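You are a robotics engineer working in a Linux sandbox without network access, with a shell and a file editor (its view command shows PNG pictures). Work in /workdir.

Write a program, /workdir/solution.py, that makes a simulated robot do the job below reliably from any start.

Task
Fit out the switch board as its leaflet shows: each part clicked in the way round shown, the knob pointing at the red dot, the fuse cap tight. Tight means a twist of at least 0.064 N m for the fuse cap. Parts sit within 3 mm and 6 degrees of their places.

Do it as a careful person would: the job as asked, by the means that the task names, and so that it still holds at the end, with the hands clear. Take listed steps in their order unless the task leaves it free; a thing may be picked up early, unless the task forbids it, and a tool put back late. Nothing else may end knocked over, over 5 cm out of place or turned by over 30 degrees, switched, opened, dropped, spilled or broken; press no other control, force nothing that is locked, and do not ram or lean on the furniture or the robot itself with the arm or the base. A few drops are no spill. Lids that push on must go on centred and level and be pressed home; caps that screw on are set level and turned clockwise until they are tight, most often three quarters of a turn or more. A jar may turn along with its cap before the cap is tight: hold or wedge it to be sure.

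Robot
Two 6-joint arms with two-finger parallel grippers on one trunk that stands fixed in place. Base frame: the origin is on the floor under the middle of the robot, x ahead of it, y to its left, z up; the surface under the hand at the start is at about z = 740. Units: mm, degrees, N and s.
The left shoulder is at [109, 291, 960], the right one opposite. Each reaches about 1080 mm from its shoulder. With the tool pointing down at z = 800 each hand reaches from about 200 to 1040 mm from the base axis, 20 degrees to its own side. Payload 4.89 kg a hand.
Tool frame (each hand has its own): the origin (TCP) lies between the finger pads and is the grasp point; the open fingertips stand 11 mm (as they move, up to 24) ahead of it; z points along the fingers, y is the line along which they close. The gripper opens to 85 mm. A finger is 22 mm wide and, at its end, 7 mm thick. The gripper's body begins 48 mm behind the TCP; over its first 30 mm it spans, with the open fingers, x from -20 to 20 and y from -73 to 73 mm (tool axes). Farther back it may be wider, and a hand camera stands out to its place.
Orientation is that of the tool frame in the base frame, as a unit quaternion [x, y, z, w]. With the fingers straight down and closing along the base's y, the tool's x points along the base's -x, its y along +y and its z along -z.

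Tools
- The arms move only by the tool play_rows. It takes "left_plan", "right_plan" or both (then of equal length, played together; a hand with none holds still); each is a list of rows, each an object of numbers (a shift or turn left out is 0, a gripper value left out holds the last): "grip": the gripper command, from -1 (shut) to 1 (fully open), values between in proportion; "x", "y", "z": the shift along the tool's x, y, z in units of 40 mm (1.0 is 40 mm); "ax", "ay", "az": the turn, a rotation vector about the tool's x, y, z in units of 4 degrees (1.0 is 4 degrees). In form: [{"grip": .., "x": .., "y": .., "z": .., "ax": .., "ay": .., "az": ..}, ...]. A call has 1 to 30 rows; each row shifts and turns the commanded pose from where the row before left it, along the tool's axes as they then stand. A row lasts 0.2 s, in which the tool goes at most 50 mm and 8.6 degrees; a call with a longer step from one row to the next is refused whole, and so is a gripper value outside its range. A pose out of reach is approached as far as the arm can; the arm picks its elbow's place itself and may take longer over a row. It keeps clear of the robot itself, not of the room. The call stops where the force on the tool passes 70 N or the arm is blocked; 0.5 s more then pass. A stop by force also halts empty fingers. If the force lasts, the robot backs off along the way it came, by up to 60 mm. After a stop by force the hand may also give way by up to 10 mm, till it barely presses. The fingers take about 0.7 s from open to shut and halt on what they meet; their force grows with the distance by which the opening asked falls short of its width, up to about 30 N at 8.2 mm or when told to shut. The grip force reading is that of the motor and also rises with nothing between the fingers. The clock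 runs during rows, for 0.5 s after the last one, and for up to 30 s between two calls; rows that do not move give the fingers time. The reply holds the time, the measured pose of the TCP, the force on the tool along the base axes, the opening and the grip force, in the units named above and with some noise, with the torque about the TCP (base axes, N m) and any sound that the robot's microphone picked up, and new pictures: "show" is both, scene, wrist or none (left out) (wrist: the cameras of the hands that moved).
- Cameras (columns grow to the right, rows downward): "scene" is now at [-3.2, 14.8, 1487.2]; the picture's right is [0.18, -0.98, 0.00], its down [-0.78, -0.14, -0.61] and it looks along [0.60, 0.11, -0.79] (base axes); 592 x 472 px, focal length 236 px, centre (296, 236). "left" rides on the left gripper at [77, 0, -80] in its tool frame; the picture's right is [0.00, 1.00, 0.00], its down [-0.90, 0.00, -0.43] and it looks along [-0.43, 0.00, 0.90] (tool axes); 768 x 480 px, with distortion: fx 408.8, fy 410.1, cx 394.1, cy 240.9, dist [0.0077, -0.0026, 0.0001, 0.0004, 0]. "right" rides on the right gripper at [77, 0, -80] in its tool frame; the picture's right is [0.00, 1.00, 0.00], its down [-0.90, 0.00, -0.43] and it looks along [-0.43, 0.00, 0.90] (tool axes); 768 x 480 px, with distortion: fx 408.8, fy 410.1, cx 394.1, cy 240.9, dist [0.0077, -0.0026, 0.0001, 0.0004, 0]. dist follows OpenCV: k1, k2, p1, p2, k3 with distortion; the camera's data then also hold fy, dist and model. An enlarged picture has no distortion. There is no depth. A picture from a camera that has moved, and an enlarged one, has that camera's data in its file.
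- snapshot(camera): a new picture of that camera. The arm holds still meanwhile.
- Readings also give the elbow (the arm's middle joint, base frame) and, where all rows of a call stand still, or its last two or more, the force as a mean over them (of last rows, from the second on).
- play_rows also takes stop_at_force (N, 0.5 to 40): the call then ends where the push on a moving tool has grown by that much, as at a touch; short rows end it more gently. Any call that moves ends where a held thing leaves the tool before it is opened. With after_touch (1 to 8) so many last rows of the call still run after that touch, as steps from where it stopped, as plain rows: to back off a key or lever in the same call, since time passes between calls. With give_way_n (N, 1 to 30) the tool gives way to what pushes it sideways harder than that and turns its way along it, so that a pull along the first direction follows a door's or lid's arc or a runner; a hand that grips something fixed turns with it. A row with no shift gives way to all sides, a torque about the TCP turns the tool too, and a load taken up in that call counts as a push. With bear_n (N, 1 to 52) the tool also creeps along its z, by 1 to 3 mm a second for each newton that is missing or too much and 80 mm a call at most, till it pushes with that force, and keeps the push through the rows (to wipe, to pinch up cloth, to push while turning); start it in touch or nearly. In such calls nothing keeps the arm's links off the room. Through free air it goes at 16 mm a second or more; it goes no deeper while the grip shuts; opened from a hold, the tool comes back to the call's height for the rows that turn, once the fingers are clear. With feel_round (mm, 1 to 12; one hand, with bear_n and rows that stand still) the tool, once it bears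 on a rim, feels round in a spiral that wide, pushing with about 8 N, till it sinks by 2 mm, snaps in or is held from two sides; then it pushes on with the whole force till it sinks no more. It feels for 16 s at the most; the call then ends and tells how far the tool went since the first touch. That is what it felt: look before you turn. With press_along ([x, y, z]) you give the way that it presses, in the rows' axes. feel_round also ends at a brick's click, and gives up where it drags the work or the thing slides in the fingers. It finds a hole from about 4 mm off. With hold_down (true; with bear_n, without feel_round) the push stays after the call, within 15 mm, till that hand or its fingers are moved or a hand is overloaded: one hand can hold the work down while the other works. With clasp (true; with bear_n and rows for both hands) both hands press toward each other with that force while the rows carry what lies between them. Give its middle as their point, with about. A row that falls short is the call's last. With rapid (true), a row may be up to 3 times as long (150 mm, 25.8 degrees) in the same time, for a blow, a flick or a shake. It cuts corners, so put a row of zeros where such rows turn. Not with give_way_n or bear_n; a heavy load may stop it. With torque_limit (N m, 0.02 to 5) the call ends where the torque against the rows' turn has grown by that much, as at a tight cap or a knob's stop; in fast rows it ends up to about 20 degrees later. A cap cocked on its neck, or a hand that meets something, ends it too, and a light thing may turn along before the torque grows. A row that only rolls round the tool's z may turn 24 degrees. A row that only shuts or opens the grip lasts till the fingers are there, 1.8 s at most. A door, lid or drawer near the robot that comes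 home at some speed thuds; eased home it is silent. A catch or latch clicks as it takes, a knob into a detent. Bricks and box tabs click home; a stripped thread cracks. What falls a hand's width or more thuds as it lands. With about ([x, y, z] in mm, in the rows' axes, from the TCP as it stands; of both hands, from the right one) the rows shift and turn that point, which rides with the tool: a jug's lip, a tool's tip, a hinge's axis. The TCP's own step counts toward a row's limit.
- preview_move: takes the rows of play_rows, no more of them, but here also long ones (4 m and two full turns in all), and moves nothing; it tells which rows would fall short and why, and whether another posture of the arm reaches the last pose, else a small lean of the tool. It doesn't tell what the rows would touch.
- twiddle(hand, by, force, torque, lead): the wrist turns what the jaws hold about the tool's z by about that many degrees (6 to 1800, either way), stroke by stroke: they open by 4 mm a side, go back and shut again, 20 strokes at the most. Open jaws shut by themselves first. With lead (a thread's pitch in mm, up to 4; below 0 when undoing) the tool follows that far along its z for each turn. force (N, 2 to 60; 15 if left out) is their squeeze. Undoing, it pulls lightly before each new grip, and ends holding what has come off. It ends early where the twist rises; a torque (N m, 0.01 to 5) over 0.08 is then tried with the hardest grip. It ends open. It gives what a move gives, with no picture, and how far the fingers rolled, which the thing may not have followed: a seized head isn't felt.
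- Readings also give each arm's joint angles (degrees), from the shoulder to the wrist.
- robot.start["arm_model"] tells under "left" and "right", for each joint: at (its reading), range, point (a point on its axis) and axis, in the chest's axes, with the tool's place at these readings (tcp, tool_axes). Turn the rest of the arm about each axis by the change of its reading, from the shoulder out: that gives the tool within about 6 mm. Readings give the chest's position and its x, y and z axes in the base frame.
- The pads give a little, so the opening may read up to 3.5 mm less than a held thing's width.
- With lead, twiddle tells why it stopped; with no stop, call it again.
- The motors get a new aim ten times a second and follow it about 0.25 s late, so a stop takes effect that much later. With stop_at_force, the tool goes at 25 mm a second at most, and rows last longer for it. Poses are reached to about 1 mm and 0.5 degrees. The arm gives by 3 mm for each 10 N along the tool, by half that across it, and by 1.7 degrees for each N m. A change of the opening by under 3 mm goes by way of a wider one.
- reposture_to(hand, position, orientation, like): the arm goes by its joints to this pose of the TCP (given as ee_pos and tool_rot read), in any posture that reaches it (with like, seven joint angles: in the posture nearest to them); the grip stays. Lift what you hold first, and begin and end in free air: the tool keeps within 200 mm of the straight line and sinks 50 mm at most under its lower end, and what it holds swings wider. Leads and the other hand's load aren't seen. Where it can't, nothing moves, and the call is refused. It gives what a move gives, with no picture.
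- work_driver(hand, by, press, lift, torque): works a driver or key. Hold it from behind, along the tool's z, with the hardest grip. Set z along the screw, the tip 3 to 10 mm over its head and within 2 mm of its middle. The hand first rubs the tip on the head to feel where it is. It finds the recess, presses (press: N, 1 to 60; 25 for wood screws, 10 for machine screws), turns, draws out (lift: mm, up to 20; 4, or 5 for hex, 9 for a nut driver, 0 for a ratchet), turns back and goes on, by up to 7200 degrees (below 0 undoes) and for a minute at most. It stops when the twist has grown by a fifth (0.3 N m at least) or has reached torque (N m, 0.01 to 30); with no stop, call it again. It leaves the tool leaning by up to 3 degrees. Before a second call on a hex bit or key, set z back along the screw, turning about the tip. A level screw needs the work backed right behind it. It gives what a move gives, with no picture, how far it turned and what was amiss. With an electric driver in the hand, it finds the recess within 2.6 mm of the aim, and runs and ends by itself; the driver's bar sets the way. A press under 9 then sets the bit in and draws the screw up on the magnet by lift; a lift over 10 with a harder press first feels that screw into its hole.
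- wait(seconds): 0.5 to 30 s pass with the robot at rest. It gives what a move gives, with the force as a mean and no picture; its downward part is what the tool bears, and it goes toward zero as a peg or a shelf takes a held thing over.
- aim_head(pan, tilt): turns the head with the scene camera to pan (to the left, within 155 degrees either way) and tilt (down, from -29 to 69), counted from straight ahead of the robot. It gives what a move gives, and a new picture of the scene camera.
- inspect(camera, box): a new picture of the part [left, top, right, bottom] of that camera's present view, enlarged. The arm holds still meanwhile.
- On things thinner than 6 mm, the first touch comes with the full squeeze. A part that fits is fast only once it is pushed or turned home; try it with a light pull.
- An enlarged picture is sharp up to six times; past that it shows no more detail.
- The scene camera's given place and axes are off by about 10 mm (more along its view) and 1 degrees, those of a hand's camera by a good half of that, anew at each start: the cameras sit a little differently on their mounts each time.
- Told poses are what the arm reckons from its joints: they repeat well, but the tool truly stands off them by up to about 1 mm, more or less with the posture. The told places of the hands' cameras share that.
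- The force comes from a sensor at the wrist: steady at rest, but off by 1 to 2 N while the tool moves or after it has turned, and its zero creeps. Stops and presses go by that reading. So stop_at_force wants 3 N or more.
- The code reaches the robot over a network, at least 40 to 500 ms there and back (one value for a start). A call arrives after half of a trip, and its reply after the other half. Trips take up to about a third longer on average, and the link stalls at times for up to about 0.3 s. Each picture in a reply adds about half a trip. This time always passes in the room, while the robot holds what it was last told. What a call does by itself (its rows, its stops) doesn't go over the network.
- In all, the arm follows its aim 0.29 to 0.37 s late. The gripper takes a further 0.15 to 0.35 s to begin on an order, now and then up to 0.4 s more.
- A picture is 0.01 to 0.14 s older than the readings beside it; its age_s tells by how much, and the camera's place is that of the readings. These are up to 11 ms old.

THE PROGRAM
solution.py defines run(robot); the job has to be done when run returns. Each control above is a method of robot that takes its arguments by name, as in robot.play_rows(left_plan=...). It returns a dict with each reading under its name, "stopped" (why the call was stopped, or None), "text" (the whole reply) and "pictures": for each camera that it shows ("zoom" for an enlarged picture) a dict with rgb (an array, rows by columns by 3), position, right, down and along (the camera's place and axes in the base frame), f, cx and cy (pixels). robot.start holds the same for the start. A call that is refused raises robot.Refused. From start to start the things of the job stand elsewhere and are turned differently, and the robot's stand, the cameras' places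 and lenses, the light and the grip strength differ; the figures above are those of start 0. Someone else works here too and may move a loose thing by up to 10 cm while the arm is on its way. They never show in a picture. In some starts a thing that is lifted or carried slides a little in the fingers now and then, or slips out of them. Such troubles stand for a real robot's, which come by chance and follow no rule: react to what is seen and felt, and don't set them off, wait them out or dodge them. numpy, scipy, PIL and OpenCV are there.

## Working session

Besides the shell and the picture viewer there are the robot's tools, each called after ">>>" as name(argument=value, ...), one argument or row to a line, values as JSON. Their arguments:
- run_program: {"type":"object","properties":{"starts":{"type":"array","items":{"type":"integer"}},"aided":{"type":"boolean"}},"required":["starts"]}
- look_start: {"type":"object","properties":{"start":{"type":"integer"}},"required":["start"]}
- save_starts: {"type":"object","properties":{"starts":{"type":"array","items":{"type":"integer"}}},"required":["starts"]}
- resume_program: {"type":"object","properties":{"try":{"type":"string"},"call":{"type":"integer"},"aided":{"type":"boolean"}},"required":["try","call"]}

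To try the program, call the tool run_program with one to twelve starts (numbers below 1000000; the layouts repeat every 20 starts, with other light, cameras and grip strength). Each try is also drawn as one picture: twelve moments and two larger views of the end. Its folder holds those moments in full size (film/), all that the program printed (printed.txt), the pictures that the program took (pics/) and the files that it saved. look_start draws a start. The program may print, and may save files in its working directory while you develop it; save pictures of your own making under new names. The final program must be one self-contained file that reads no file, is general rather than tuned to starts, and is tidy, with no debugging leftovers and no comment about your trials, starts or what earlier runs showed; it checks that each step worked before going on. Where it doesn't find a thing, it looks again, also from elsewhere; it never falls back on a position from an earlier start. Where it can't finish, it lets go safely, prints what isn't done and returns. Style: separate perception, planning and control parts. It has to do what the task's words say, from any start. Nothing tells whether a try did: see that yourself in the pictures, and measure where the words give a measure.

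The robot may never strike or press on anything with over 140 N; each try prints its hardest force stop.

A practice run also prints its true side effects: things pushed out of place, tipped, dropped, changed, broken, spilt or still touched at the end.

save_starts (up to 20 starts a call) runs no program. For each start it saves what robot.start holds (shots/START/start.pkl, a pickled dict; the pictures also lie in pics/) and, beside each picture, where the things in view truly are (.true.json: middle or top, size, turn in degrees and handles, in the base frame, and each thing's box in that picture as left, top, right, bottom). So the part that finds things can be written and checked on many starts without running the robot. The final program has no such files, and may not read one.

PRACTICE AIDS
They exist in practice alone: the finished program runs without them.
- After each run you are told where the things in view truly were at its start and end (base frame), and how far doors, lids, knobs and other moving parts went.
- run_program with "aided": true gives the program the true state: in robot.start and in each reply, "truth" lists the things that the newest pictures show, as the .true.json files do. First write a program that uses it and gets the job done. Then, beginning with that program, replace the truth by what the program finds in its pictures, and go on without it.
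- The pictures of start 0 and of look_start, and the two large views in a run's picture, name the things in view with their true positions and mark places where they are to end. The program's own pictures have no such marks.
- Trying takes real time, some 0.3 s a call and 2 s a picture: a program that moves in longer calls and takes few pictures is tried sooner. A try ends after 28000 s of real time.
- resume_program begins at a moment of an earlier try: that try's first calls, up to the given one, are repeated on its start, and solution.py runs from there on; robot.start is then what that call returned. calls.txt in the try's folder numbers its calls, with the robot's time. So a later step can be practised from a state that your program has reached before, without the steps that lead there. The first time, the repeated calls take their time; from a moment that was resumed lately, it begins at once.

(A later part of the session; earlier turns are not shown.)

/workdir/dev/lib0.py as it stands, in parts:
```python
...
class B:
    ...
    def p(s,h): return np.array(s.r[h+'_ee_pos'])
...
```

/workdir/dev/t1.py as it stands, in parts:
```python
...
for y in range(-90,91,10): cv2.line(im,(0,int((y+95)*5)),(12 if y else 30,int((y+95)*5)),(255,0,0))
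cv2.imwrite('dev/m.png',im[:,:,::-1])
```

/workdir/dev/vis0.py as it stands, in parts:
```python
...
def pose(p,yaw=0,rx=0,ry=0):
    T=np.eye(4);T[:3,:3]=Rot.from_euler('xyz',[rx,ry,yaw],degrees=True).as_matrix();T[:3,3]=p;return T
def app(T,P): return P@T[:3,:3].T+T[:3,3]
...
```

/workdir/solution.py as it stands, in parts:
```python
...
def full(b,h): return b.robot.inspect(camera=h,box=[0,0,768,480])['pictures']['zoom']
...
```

>>> run_program(
  starts=[30,31,32,33,34,35,36,37,38,39],
  aided=true,
)

```text
start 30: the program ran to its end; ended at 54 s after 30 calls; force stops 0; side effects: none; picture: runs/007_start30/film.png
truly, at the start (base frame, mm): mounting panel middle [778.0, 73.0, 768.0], turned -91.0 degrees; white fuse middle [685.0, -228.0, 760.0], turned -90.0 degrees; light switch middle [677.0, 421.0, 762.0], turned -168.0 degrees; light switch middle [687.0, 345.0, 762.0], turned 10.0 degrees; light switch middle [774.0, 367.0, 762.0], turned -90.0 degrees; light switch middle [774.0, 260.0, 762.0], turned -90.0 degrees; fan regulator middle [954.0, 387.0, 760.0], turned -117.0 degrees; fuse holder middle [711.0, 280.0, 763.0], turned -41.0 degrees; indicator lamp middle [514.0, 236.0, 757.0], turned -12.0 degrees; power switch middle [774.0, 313.0, 762.0], turned -90.0 degrees; socket module middle [862.0, 405.0, 760.0], turned 81.0 degrees; blank module middle [800.0, 434.0, 760.0], turned 75.0 degrees; fuse cap middle [506.0, -253.0, 749.0], turned 127.0 degrees; face plate middle [820.0, -228.0, 760.0], turned -90.0 degrees; regulator knob middle [536.0, -79.0, 747.0], turned 153.0 degrees; white parts tray middle [778.0, 340.0, 747.0], turned -90.0 degrees
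truly, at the end (base frame, mm): mounting panel middle [778.0, 73.0, 768.0], turned -91.0 degrees; white fuse middle [685.0, -228.0, 760.0], turned -90.0 degrees; light switch middle [677.0, 421.0, 762.0], turned -168.0 degrees; light switch middle [687.0, 345.0, 762.0], turned 10.0 degrees; light switch middle [774.0, 367.0, 762.0], turned -90.0 degrees; light switch middle [774.0, 260.0, 762.0], turned -90.0 degrees; fan regulator middle [954.0, 387.0, 760.0], turned -117.0 degrees; fuse holder middle [711.0, 280.0, 763.0], turned -41.0 degrees; indicator lamp middle [514.0, 236.0, 757.0], turned -12.0 degrees; power switch middle [774.0, 313.0, 762.0], turned -90.0 degrees; socket module middle [862.0, 405.0, 760.0], turned 81.0 degrees; blank module middle [800.0, 434.0, 760.0], turned 75.0 degrees; fuse cap middle [506.0, -253.0, 749.0], turned 127.0 degrees; face plate middle [820.0, -228.0, 760.0], turned -90.0 degrees; regulator knob middle [536.0, -79.0, 747.0], turned 153.0 degrees; yellow cloth middle [718.0, -502.0, 759.0], its own corners [[815.0, -576.0, 741.0], [771.0, -481.0, 741.0], [605.0, -411.0, 741.0], [744.0, -498.0, 787.0]], 27% lying open
 t 32.1 [449.7, 519.7, 1000.3] [-0.1  0.1  0.1] F [0.0, -0.4, 0.1] T [0.07, 0.01, 0.01] op 85.1 0.2 ['right hand out of reach, approached as far as the arm can: row 8 (row 8: joint 3 at its end (1 is at the shoulder); short by 4.0 mm and 3.0 degrees)', "left joints allow a turn about the tool's z of: [140.0, -200.0]", "right joints allow a turn about the tool's z of: [190.0, -150.0]"]

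start 31: the program ran to its end; ended at 40 s after 30 calls; force stops 0; side effects: none; picture: runs/007_start31/film.png
truly, at the start (base frame, mm): mounting panel middle [531.0, 18.0, 768.0], turned -172.0 degrees; white fuse middle [533.0, -275.0, 760.0], turned -90.0 degrees; light switch middle [533.0, 442.0, 751.0], turned 86.0 degrees; light switch middle [460.0, 329.0, 758.0], turned -175.0 degrees; light switch middle [591.0, 319.0, 762.0], turned -172.0 degrees; light switch middle [604.0, 198.0, 762.0], turned -96.0 degrees; fan regulator middle [645.0, 444.0, 760.0], turned 11.0 degrees; fuse holder middle [723.0, 28.0, 759.0], turned 69.0 degrees; indicator lamp middle [647.0, 344.0, 761.0], turned -132.0 degrees; power switch middle [624.0, 263.0, 762.0], turned -90.0 degrees; socket module middle [873.0, 317.0, 756.0], turned -65.0 degrees; blank module middle [676.0, 237.0, 760.0], turned -172.0 degrees; fuse cap middle [514.0, -425.0, 749.0], turned 14.0 degrees; face plate middle [643.0, -288.0, 760.0], turned -89.0 degrees; regulator knob middle [512.0, -233.0, 751.0], turned 121.0 degrees; white parts tray middle [628.0, 290.0, 747.0], turned -90.0 degrees
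truly, at the end (base frame, mm): mounting panel middle [531.0, 18.0, 768.0], turned -172.0 degrees; white fuse middle [533.0, -275.0, 760.0], turned -90.0 degrees; light switch middle [533.0, 442.0, 751.0], turned 86.0 degrees; light switch middle [460.0, 329.0, 758.0], turned -175.0 degrees; light switch middle [591.0, 319.0, 762.0], turned -172.0 degrees; light switch middle [604.0, 198.0, 762.0], turned -96.0 degrees; fan regulator middle [645.0, 444.0, 760.0], turned 11.0 degrees; fuse holder middle [723.0, 28.0, 759.0], turned 69.0 degrees; indicator lamp middle [647.0, 344.0, 761.0], turned -132.0 degrees; power switch middle [624.0, 263.0, 762.0], turned -90.0 degrees; socket module middle [873.0, 317.0, 756.0], turned -65.0 degrees; blank module middle [676.0, 237.0, 760.0], turned -172.0 degrees; fuse cap middle [514.0, -425.0, 749.0], turned 14.0 degrees; face plate middle [643.0, -288.0, 760.0], turned -89.0 degrees; regulator knob middle [512.0, -233.0, 751.0], turned 121.0 degrees; green duster middle [548.0, 554.0, 753.0], its own corners [[502.0, 494.0, 746.0], [515.0, 502.0, 753.0], [489.0, 519.0, 747.0], [545.0, 487.0, 753.0]], 29% lying open

start 32: the program ran to its end; ended at 39 s after 30 calls; force stops 0; side effects: none; picture: runs/007_start32/film.png
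truly, at the start (base frame, mm): mounting panel middle [714.0, 56.0, 768.0], turned -94.0 degrees; white fuse middle [583.0, -225.0, 760.0], turned -90.0 degrees; light switch middle [625.0, 491.0, 758.0], turned 86.0 degrees; light switch middle [563.0, 325.0, 762.0], turned 35.0 degrees; light switch middle [674.0, 367.0, 762.0], turned -90.0 degrees; light switch middle [674.0, 260.0, 762.0], turned -90.0 degrees; fan regulator middle [757.0, 485.0, 760.0], turned -12.0 degrees; fuse holder middle [558.0, 94.0, 759.0], turned -143.0 degrees; indicator lamp middle [693.0, 421.0, 761.0], turned -151.0 degrees; power switch middle [674.0, 313.0, 762.0], turned -90.0 degrees; socket module middle [787.0, 318.0, 760.0], turned 8.0 degrees; blank module middle [435.0, 226.0, 756.0], turned 155.0 degrees; fuse cap middle [446.0, -317.0, 749.0], turned -23.0 degrees; face plate middle [788.0, -274.0, 760.0], turned 91.0 degrees; regulator knob middle [587.0, -186.0, 751.0], turned 56.0 degrees; white parts tray middle [678.0, 340.0, 747.0], turned -90.0 degrees
truly, at the end (base frame, mm): mounting panel middle [714.0, 56.0, 768.0], turned -94.0 degrees; white fuse middle [583.0, -225.0, 760.0], turned -90.0 degrees; light switch middle [625.0, 491.0, 758.0], turned 86.0 degrees; light switch middle [563.0, 325.0, 762.0], turned 35.0 degrees; light switch middle [674.0, 367.0, 762.0], turned -90.0 degrees; light switch middle [674.0, 260.0, 762.0], turned -90.0 degrees; fan regulator middle [757.0, 485.0, 760.0], turned -12.0 degrees; fuse holder middle [558.0, 94.0, 759.0], turned -143.0 degrees; indicator lamp middle [693.0, 421.0, 761.0], turned -151.0 degrees; power switch middle [674.0, 313.0, 762.0], turned -90.0 degrees; socket module middle [787.0, 318.0,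 760.0], turned 8.0 degrees; blank module middle [435.0, 226.0, 756.0], turned 155.0 degrees; fuse cap middle [446.0, -317.0, 749.0], turned -23.0 degrees; face plate middle [788.0, -274.0, 760.0], turned 91.0 degrees; regulator knob middle [587.0, -186.0, 751.0], turned 56.0 degrees; yellow cloth middle [618.0, -502.0, 759.0], its own corners [[715.0, -576.0, 741.0], [671.0, -481.0, 741.0], [505.0, -411.0, 741.0], [644.0, -498.0, 787.0]], 27% lying open

start 33: the program ran to its end; ended at 35 s after 30 calls; force stops 0; side effects: none; picture: runs/007_start33/film.png
truly, at the start (base frame, mm): mounting panel middle [622.0, 55.0, 768.0], turned -91.0 degrees; white fuse middle [529.0, -236.0, 760.0], turned -92.0 degrees; light switch middle [410.0, 371.0, 758.0], turned 85.0 degrees; light switch middle [569.0, 317.0, 762.0], turned 28.0 degrees; light switch middle [646.0, 359.0, 762.0], turned -106.0 degrees; light switch middle [602.0, 248.0, 762.0], turned -83.0 degrees; fan regulator middle [386.0, 305.0, 760.0], turned -168.0 degrees; fuse holder middle [742.0, 306.0, 763.0], turned 50.0 degrees; indicator lamp middle [466.0, 167.0, 757.0], turned 102.0 degrees; power switch middle [624.0, 313.0, 762.0], turned -90.0 degrees; socket module middle [481.0, 493.0, 756.0], turned 78.0 degrees; blank module middle [688.0, 289.0, 760.0], turned -10.0 degrees; fuse cap middle [549.0, -313.0, 753.0], turned -76.0 degrees; face plate middle [724.0, -311.0, 760.0], turned -99.0 degrees; regulator knob middle [530.0, -193.0, 751.0], turned -54.0 degrees; white parts tray middle [628.0, 340.0, 747.0], turned -90.0 degrees
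truly, at the end (base frame, mm): mounting panel middle [622.0, 55.0, 768.0], turned -91.0 degrees; white fuse middle [529.0, -236.0, 760.0], turned -92.0 degrees; light switch middle [410.0, 371.0, 758.0], turned 85.0 degrees; light switch middle [569.0, 317.0, 762.0], turned 28.0 degrees; light switch middle [646.0, 359.0, 762.0], turned -106.0 degrees; light switch middle [602.0, 248.0, 762.0], turned -83.0 degrees; fan regulator middle [386.0, 305.0, 760.0], turned -168.0 degrees; fuse holder middle [742.0, 306.0, 763.0], turned 50.0 degrees; indicator lamp middle [466.0, 167.0, 757.0], turned 102.0 degrees; power switch middle [624.0, 313.0, 762.0], turned -90.0 degrees; socket module middle [481.0, 493.0, 756.0], turned 78.0 degrees; blank module middle [688.0, 289.0, 760.0], turned -10.0 degrees; fuse cap middle [549.0, -313.0, 753.0], turned -76.0 degrees; face plate middle [724.0, -311.0, 760.0], turned -99.0 degrees; regulator knob middle [530.0, -193.0, 751.0], turned -54.0 degrees; yellow cloth middle [568.0, -502.0, 759.0], its own corners [[665.0, -576.0, 741.0], [621.0, -481.0, 741.0], [455.0, -411.0, 741.0], [594.0, -498.0, 787.0]], 27% lying open

start 34: the program ran to its end; ended at 38 s after 30 calls; force stops 0; side effects: none; picture: runs/007_start34/film.png
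truly, at the start (base frame, mm): mounting panel middle [736.0, -74.0, 768.0], turned -1.0 degrees; white fuse middle [633.0, -325.0, 760.0], turned -90.0 degrees; light switch middle [625.0, 311.0, 762.0], turned 52.0 degrees; light switch middle [537.0, 211.0, 758.0], turned -61.0 degrees; light switch middle [724.0, 267.0, 762.0], turned -90.0 degrees; light switch middle [724.0, 160.0, 762.0], turned -90.0 degrees; fan regulator middle [441.0, 291.0, 760.0], turned 118.0 degrees; fuse holder middle [565.0, -74.0, 759.0], turned 176.0 degrees; indicator lamp middle [724.0, 81.0, 751.0], turned 107.0 degrees; power switch middle [713.0, 211.0, 762.0], turned 172.0 degrees; socket module middle [520.0, 98.0, 756.0], turned -94.0 degrees; blank module middle [761.0, 392.0, 756.0], turned 57.0 degrees; fuse cap middle [595.0, -474.0, 749.0], turned -6.0 degrees; face plate middle [795.0, -386.0, 760.0], turned -77.0 degrees; regulator knob middle [502.0, -237.0, 747.0], turned -29.0 degrees; white parts tray middle [728.0, 240.0, 747.0], turned -90.0 degrees
truly, at the end (base frame, mm): mounting panel middle [736.0, -74.0, 768.0], turned -1.0 degrees; light switch middle [625.0, 311.0, 762.0], turned 52.0 degrees; light switch middle [537.0, 211.0, 758.0], turned -61.0 degrees; light switch middle [724.0, 267.0, 762.0], turned -90.0 degrees; light switch middle [724.0, 160.0, 762.0], turned -90.0 degrees; fan regulator middle [441.0, 291.0, 760.0], turned 118.0 degrees; fuse holder middle [565.0, -74.0, 759.0], turned 176.0 degrees; indicator lamp middle [724.0, 81.0, 751.0], turned 107.0 degrees; power switch middle [713.0, 211.0, 762.0], turned 172.0 degrees; socket module middle [520.0, 98.0, 756.0], turned -94.0 degrees; blank module middle [761.0, 392.0, 756.0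], turned 57.0 degrees; fuse cap middle [595.0, -474.0, 749.0], turned -6.0 degrees; face plate middle [795.0, -386.0, 760.0], turned -77.0 degrees; regulator knob middle [502.0, -237.0, 747.0], turned -29.0 degrees; green duster middle [648.0, 504.0, 753.0], its own corners [[602.0, 444.0, 746.0], [615.0, 452.0, 753.0], [589.0, 469.0, 747.0], [645.0, 437.0, 753.0]], 29% lying open; yellow cloth middle [668.0, -602.0, 759.0], its own corners [[765.0, -676.0, 741.0], [721.0, -581.0, 741.0], [555.0, -511.0, 741.0], [694.0, -598.0, 787.0]], 27% lying open
 t 26.2 [728.7, -57.9, 904.5] [  0.3  21.7 -68.5] F [-1.3, 0.3, 0.4] T [-0.01, -0.25, -0.06] op 85.2 0.1 ['left hand out of reach, approached as far as the arm can: row 15 (row 15: joint 3 at its end (1 is at the shoulder); short by 16.0 mm and 2.0 degrees)', "left joints allow a turn about the tool's z of: [130.0, -210.0]", "right joints allow a turn about the tool's z of: [200.0, -140.0]"]

start 35: the program ran to its end; ended at 35 s after 30 calls; force stops 0; side effects: none; picture: runs/007_start35/film.png
truly, at the start (base frame, mm): mounting panel middle [631.0, 62.0, 768.0], turned -161.0 degrees; white fuse middle [683.0, -225.0, 760.0], turned -90.0 degrees; light switch middle [604.0, 458.0, 758.0], turned -152.0 degrees; light switch middle [591.0, 258.0, 758.0], turned -145.0 degrees; light switch middle [774.0, 367.0, 762.0], turned -90.0 degrees; light switch middle [774.0, 260.0, 762.0], turned -90.0 degrees; fan regulator middle [854.0, 86.0, 760.0], turned -95.0 degrees; fuse holder middle [794.0, 494.0, 759.0], turned 129.0 degrees; indicator lamp middle [849.0, 366.0, 761.0], turned 107.0 degrees; power switch middle [795.0, 307.0, 762.0], turned 86.0 degrees; socket module middle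 [859.0, -50.0, 756.0], turned 113.0 degrees; blank module middle [818.0, 176.0, 756.0], turned -172.0 degrees; fuse cap middle [572.0, -338.0, 749.0], turned -166.0 degrees; face plate middle [818.0, -225.0, 760.0], turned -90.0 degrees; regulator knob middle [567.0, -120.0, 747.0], turned 155.0 degrees; white parts tray middle [778.0, 340.0, 747.0], turned -90.0 degrees
truly, at the end (base frame, mm): mounting panel middle [631.0, 62.0, 768.0], turned -161.0 degrees; white fuse middle [683.0, -225.0, 760.0], turned -90.0 degrees; light switch middle [604.0, 458.0, 758.0], turned -152.0 degrees; light switch middle [591.0, 258.0, 758.0], turned -145.0 degrees; light switch middle [774.0, 367.0, 762.0], turned -90.0 degrees; light switch middle [774.0, 260.0, 762.0], turned -90.0 degrees; fan regulator middle [854.0, 86.0, 760.0], turned -95.0 degrees; fuse holder middle [794.0, 494.0, 759.0], turned 129.0 degrees; indicator lamp middle [849.0, 366.0, 761.0], turned 107.0 degrees; power switch middle [795.0, 307.0, 762.0], turned 86.0 degrees; socket module middle [859.0, -50.0, 756.0], turned 113.0 degrees; blank module middle [818.0, 176.0, 756.0], turned -172.0 degrees; fuse cap middle [572.0, -338.0, 749.0], turned -166.0 degrees; face plate middle [818.0, -225.0, 760.0], turned -90.0 degrees; regulator knob middle [567.0, -120.0, 747.0], turned 155.0 degrees; green duster middle [698.0, 604.0, 753.0], its own corners [[652.0, 544.0, 746.0], [665.0, 552.0, 753.0], [639.0, 569.0, 747.0], [695.0, 537.0, 753.0]], 29% lying open

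start 36: the program ran to its end; ended at 48 s after 30 calls; force stops 0; side effects: none; picture: runs/007_start36/film.png
truly, at the start (base frame, mm): mounting panel middle [757.0, 5.0, 768.0], turned 20.0 degrees; white fuse middle [683.0, -275.0, 760.0], turned -90.0 degrees; light switch middle [717.0, 369.0, 762.0], turned 167.0 degrees; light switch middle [690.0, 263.0, 762.0], turned -90.0 degrees; light switch middle [774.0, 317.0, 762.0], turned -90.0 degrees; light switch middle [787.0, 213.0, 762.0], turned -116.0 degrees; fan regulator middle [875.0, 314.0, 764.0], turned 79.0 degrees; fuse holder middle [581.0, 205.0, 759.0], turned -121.0 degrees; indicator lamp middle [662.0, 377.0, 761.0], turned -165.0 degrees; power switch middle [774.0, 263.0, 762.0], turned -90.0 degrees; socket module middle [860.0, 245.0, 760.0], turned -90.0 degrees; blank module middle [1028.0, 274.0, 756.0], turned -103.0 degrees; fuse cap middle [699.0, -380.0, 753.0], turned 127.0 degrees; face plate middle [818.0, -275.0, 760.0], turned -90.0 degrees; regulator knob middle [592.0, -211.0, 747.0], turned -78.0 degrees; white parts tray middle [778.0, -275.0, 749.0], turned -90.0 degrees
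truly, at the end (base frame, mm): mounting panel middle [757.0, 5.0, 768.0], turned 20.0 degrees; light switch middle [717.0, 369.0, 762.0], turned 167.0 degrees; light switch middle [690.0, 263.0, 762.0], turned -90.0 degrees; light switch middle [774.0, 317.0, 762.0], turned -90.0 degrees; light switch middle [787.0, 213.0, 762.0], turned -116.0 degrees; fan regulator middle [875.0, 314.0, 764.0], turned 79.0 degrees; fuse holder middle [581.0, 205.0, 759.0], turned -121.0 degrees; indicator lamp middle [662.0, 377.0, 761.0], turned -165.0 degrees; power switch middle [774.0, 263.0, 762.0], turned -90.0 degrees; socket module middle [860.0, 245.0, 760.0], turned -90.0 degrees; blank module middle [1028.0, 274.0, 756.0], turned -103.0 degrees; fuse cap middle [699.0, -380.0, 753.0], turned 127.0 degrees; face plate middle [818.0, -275.0, 760.0], turned -90.0 degrees; regulator knob middle [592.0, -211.0, 747.0], turned -78.0 degrees; green duster middle [698.0, 554.0, 753.0], its own corners [[652.0, 494.0, 746.0], [665.0, 502.0, 753.0], [639.0, 519.0, 747.0], [695.0, 487.0, 753.0]], 29% lying open; yellow cloth middle [718.0, -552.0, 759.0], its own corners [[815.0, -626.0, 741.0], [771.0, -531.0, 741.0], [605.0, -461.0, 741.0], [744.0, -548.0, 787.0]], 27% lying open

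start 37: the program ran to its end; ended at 35 s after 30 calls; force stops 0; side effects: none; picture: runs/007_start37/film.png
truly, at the start (base frame, mm): mounting panel middle [756.0, 107.0, 768.0], turned -84.0 degrees; white fuse middle [633.0, -175.0, 760.0], turned -90.0 degrees; light switch middle [470.0, 487.0, 758.0], turned -36.0 degrees; light switch middle [487.0, 344.0, 758.0], turned 82.0 degrees; light switch middle [724.0, 417.0, 762.0], turned -90.0 degrees; light switch middle [742.0, 307.0, 762.0], turned -148.0 degrees; fan regulator middle [987.0, 372.0, 760.0], turned -72.0 degrees; fuse holder middle [820.0, 448.0, 763.0], turned 64.0 degrees; indicator lamp middle [673.0, 552.0, 757.0], turned 140.0 degrees; power switch middle [724.0, 363.0, 762.0], turned -90.0 degrees; socket module middle [832.0, 323.0, 760.0], turned 5.0 degrees; blank module middle [626.0, 363.0, 760.0], turned -179.0 degrees; fuse cap middle [545.0, -93.0, 749.0], turned -68.0 degrees; face plate middle [787.0, -227.0, 760.0], turned 15.0 degrees; regulator knob middle [477.0, -61.0, 747.0], turned 9.0 degrees; white parts tray middle [728.0, -175.0, 749.0], turned -90.0 degrees
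truly, at the end (base frame, mm): mounting panel middle [756.0, 107.0, 768.0], turned -84.0 degrees; white fuse middle [633.0, -175.0, 760.0], turned -90.0 degrees; light switch middle [470.0, 487.0, 758.0], turned -36.0 degrees; light switch middle [487.0, 344.0, 758.0], turned 82.0 degrees; light switch middle [724.0, 417.0, 762.0], turned -90.0 degrees; light switch middle [742.0, 307.0, 762.0], turned -148.0 degrees; fan regulator middle [987.0, 372.0, 760.0], turned -72.0 degrees; fuse holder middle [820.0, 448.0, 763.0], turned 64.0 degrees; indicator lamp middle [673.0, 552.0, 757.0], turned 140.0 degrees; power switch middle [724.0, 363.0, 762.0], turned -90.0 degrees; socket module middle [832.0, 323.0, 760.0], turned 5.0 degrees; blank module middle [626.0, 363.0, 760.0], turned -179.0 degrees; face plate middle [787.0, -227.0, 760.0], turned 15.0 degrees; regulator knob middle [477.0, -61.0, 747.0], turned 9.0 degrees; yellow cloth middle [668.0, -452.0, 759.0], its own corners [[765.0, -526.0, 741.0], [721.0, -431.0, 741.0], [555.0, -361.0, 741.0], [694.0, -448.0, 787.0]], 27% lying open; green duster middle [648.0, 654.0, 753.0], its own corners [[602.0, 594.0, 746.0], [615.0, 602.0, 753.0], [589.0, 619.0, 747.0], [645.0, 587.0, 753.0]], 29% lying open
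 t 19.8 [450.1, 520.3, 1000.5] [ 0.2  0.  -0.2] F [-1.2, 0.3, 0.1] T [-0.04, -0.17, 0.01] op 85.2 0.0 ['right hand out of reach, approached as far as the arm can: row 8 (row 8: joint 3 at its end (1 is at the shoulder); short by 6.0 mm and 5.0 degrees)', "left joints allow a turn about the tool's z of: [140.0, -200.0]", "right joints allow a turn about the tool's z of: [190.0, -150.0]"]

start 38: the program ran to its end; ended at 34 s after 30 calls; force stops 0; side effects: none; picture: runs/007_start38/film.png
truly, at the start (base frame, mm): mounting panel middle [628.0, 60.0, 768.0], turned -90.0 degrees; white fuse middle [533.0, -225.0, 760.0], turned -90.0 degrees; light switch middle [369.0, 388.0, 758.0], turned -153.0 degrees; light switch middle [381.0, 329.0, 758.0], turned -110.0 degrees; light switch middle [624.0, 367.0, 762.0], turned -90.0 degrees; light switch middle [598.0, 250.0, 762.0], turned 96.0 degrees; fan regulator middle [732.0, 382.0, 764.0], turned -23.0 degrees; fuse holder middle [764.0, 28.0, 759.0], turned -177.0 degrees; indicator lamp middle [531.0, 286.0, 761.0], turned -1.0 degrees; power switch middle [624.0, 313.0, 762.0], turned -90.0 degrees; socket module middle [482.0, 174.0, 756.0], turned 4.0 degrees; blank module middle [653.0, 493.0, 756.0], turned 14.0 degrees; fuse cap middle [325.0, -285.0, 749.0], turned -110.0 degrees; face plate middle [668.0, -225.0, 760.0], turned -90.0 degrees; regulator knob middle [549.0, -126.0, 751.0], turned -61.0 degrees; white parts tray middle [628.0, 340.0, 747.0], turned -90.0 degrees
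truly, at the end (base frame, mm): mounting panel middle [628.0, 60.0, 768.0], turned -90.0 degrees; white fuse middle [533.0, -225.0, 760.0], turned -90.0 degrees; light switch middle [369.0, 388.0, 758.0], turned -153.0 degrees; light switch middle [381.0, 329.0, 758.0], turned -110.0 degrees; light switch middle [624.0, 367.0, 762.0], turned -90.0 degrees; light switch middle [598.0, 250.0, 762.0], turned 96.0 degrees; fan regulator middle [732.0, 382.0, 764.0], turned -23.0 degrees; fuse holder middle [764.0, 28.0, 759.0], turned -177.0 degrees; indicator lamp middle [531.0, 286.0, 761.0], turned -1.0 degrees; power switch middle [624.0, 313.0, 762.0], turned -90.0 degrees; socket module middle [482.0, 174.0, 756.0], turned 4.0 degrees; blank module middle [653.0, 493.0, 756.0], turned 14.0 degrees; fuse cap middle [325.0, -285.0, 749.0], turned -110.0 degrees; face plate middle [668.0, -225.0, 760.0], turned -90.0 degrees; regulator knob middle [549.0, -126.0, 751.0], turned -61.0 degrees; yellow cloth middle [568.0, -502.0, 759.0], its own corners [[665.0, -576.0, 741.0], [621.0, -481.0, 741.0], [455.0, -411.0, 741.0], [594.0, -498.0, 787.0]], 27% lying open

start 39: the program ran to its end; ended at 33 s after 30 calls; force stops 0; side effects: none; picture: runs/007_start39/film.png
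truly, at the start (base frame, mm): mounting panel middle [666.0, 50.0, 768.0], turned -92.0 degrees; white fuse middle [583.0, -225.0, 760.0], turned -90.0 degrees; light switch middle [446.0, 327.0, 758.0], turned 6.0 degrees; light switch middle [493.0, 308.0, 751.0], turned 43.0 degrees; light switch middle [674.0, 367.0, 762.0], turned -90.0 degrees; light switch middle [702.0, 247.0, 762.0], turned -163.0 degrees; fan regulator middle [784.0, 526.0, 760.0], turned 10.0 degrees; fuse holder middle [812.0, 147.0, 759.0], turned -174.0 degrees; indicator lamp middle [423.0, 455.0, 757.0], turned 113.0 degrees; power switch middle [648.0, 320.0, 762.0], turned 44.0 degrees; socket module middle [456.0, 186.0, 756.0], turned -110.0 degrees; blank module middle [850.0, 353.0, 756.0], turned -179.0 degrees; fuse cap middle [556.0, -296.0, 753.0], turned -65.0 degrees; face plate middle [718.0, -225.0, 760.0], turned -90.0 degrees; regulator knob middle [580.0, -125.0, 751.0], turned 98.0 degrees; white parts tray middle [678.0, 340.0, 747.0], turned -90.0 degrees
truly, at the end (base frame, mm): mounting panel middle [666.0, 50.0, 768.0], turned -92.0 degrees; white fuse middle [583.0, -225.0, 760.0], turned -90.0 degrees; light switch middle [446.0, 327.0, 758.0], turned 6.0 degrees; light switch middle [493.0, 308.0, 751.0], turned 43.0 degrees; light switch middle [674.0, 367.0, 762.0], turned -90.0 degrees; light switch middle [702.0, 247.0, 762.0], turned -163.0 degrees; fan regulator middle [784.0, 526.0, 760.0], turned 10.0 degrees; fuse holder middle [812.0, 147.0, 759.0], turned -174.0 degrees; indicator lamp middle [423.0, 455.0, 757.0], turned 113.0 degrees; power switch middle [648.0, 320.0, 762.0], turned 44.0 degrees; socket module middle [456.0, 186.0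, 756.0], turned -110.0 degrees; blank module middle [850.0, 353.0, 756.0], turned -179.0 degrees; fuse cap middle [556.0, -296.0, 753.0], turned -65.0 degrees; face plate middle [718.0, -225.0, 760.0], turned -90.0 degrees; regulator knob middle [580.0, -125.0, 751.0], turned 98.0 degrees; yellow cloth middle [618.0, -502.0, 759.0], its own corners [[715.0, -576.0, 741.0], [671.0, -481.0, 741.0], [505.0, -411.0, 741.0], [644.0, -498.0, 787.0]], 27% lying open
```

```bash
cd /workdir; cat > dev/t3.py <<'E'
import sys,glob; sys.path.insert(0,'dev')
from vis0 import *
ims=[];maps=[]
for s in range(20,40):
    D=pickle.load(open(glob.glob(f'runs/00[67]_start{s}/data.pkl')[0],'rb'))
    T={(t['name'],tuple(t['centre'])):t for t in D['truth']}
    L=[t for t in T.values() if 'leaflet' in t['name']]
    print(s,[(t['centre'],t['yaw']) for t in L],set(t['name'] for t in T.values())-set(['light switch','blank module','face plate','fan regulator','fuse cap','fuse holder','indicator lamp','mounting panel','power switch','regulator knob','socket module','switch board leaflet','white fuse','white parts tray','green duster','yellow cloth']))
    M=np.full((430,650,3),255,np.uint8)
    px=lambda p:np.int32(np.c_[(660-p[:,1])/2,(1130-p[:,0])/2]*8)
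    for t in T.values():
        if 'size' in t:
            w,h=t['size'][0]/2,t['size'][1]/2; c=app(pose(t['centre'],t['yaw']),np.array([[w,h,0],[-w,h,0],[-w,-h,0],[w,-h,0]]))
        else: c=np.array(t['corners'])
        col=(0,0,255) if t.get('tilt',0)>30 else (0,160,0) if 'size' not in t else (170,170,170) if 'tray' in t['name'] else (255,0,0) if 'leaf' in t['name'] else (0,0,0)
        cv2.polylines(M,[px(c)],True,col,1,cv2.LINE_AA,3)
    cv2.putText(M,str(s-20),(5,25),0,.9,(0,0,0),2); maps.append(cv2.resize(M,None,fx=.75,fy=.75,interpolation=cv2.INTER_AREA))
    ims.append(D['leaf']['rgb'][:,:,::-1])
cv2.imwrite('dev/m.png',np.vstack([np.hstack(maps[i:i+4]) for i in range(0,20,4)]))
sift=cv2.SIFT_create(); ref=cv2.imread('runs/002_start0/pics/003_zoom.png'); k0,d0=sift.detectAndCompute(ref,None); out=[]
for im in ims:
    im=im.copy();k,d=sift.detectAndCompute(im,None); m=[a for a,b in cv2.BFMatcher().knnMatch(d,d0,k=2) if a.distance<.75*b.distance]
    H,_=cv2.findHomography(np.float32([k[a.queryIdx].pt for a in m]),np.float32([k0[a.trainIdx].pt for a in m]),cv2.RANSAC,2)
    out.append(cv2.warpPerspective(im,np.array([[3,0,-365*3],[0,3,-335*3],[0,0,1]])@H,(255,200),flags=cv2.INTER_CUBIC))
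cv2.imwrite('dev/m2.png',np.vstack([np.hstack(out[i:i+5]) for i in range(0,20,5)]))
E
python3 dev/t3.py
```

```text
20 [([890.0, 79.0, 873.0], -93.0)] set()
21 [([942.0, -26.0, 873.0], -88.0)] set()
22 [([893.0, 72.0, 873.0], -90.0)] set()
23 [([951.0, 11.0, 873.0], -91.0)] set()
24 [([988.0, -40.0, 873.0], -90.0)] set()
25 [([946.0, 7.0, 873.0], -88.0)] set()
26 [([901.0, 38.0, 873.0], -90.0)] set()
27 [] set()
28 [([988.0, 10.0, 873.0], -90.0)] set()
29 [([891.0, -103.0, 873.0], -92.0)] set()
30 [] set()
31 [([882.0, -18.0, 873.0], -90.0)] set()
32 [] set()
33 [([892.0, 67.0, 873.0], -87.0)] set()
34 [([989.0, -15.0, 873.0], -90.0)] set()
35 [] set()
36 [] set()
37 [] set()
38 [([892.0, 48.0, 873.0], -90.0)] set()
39 [([943.0, 73.0, 873.0], -91.0)] set()
```

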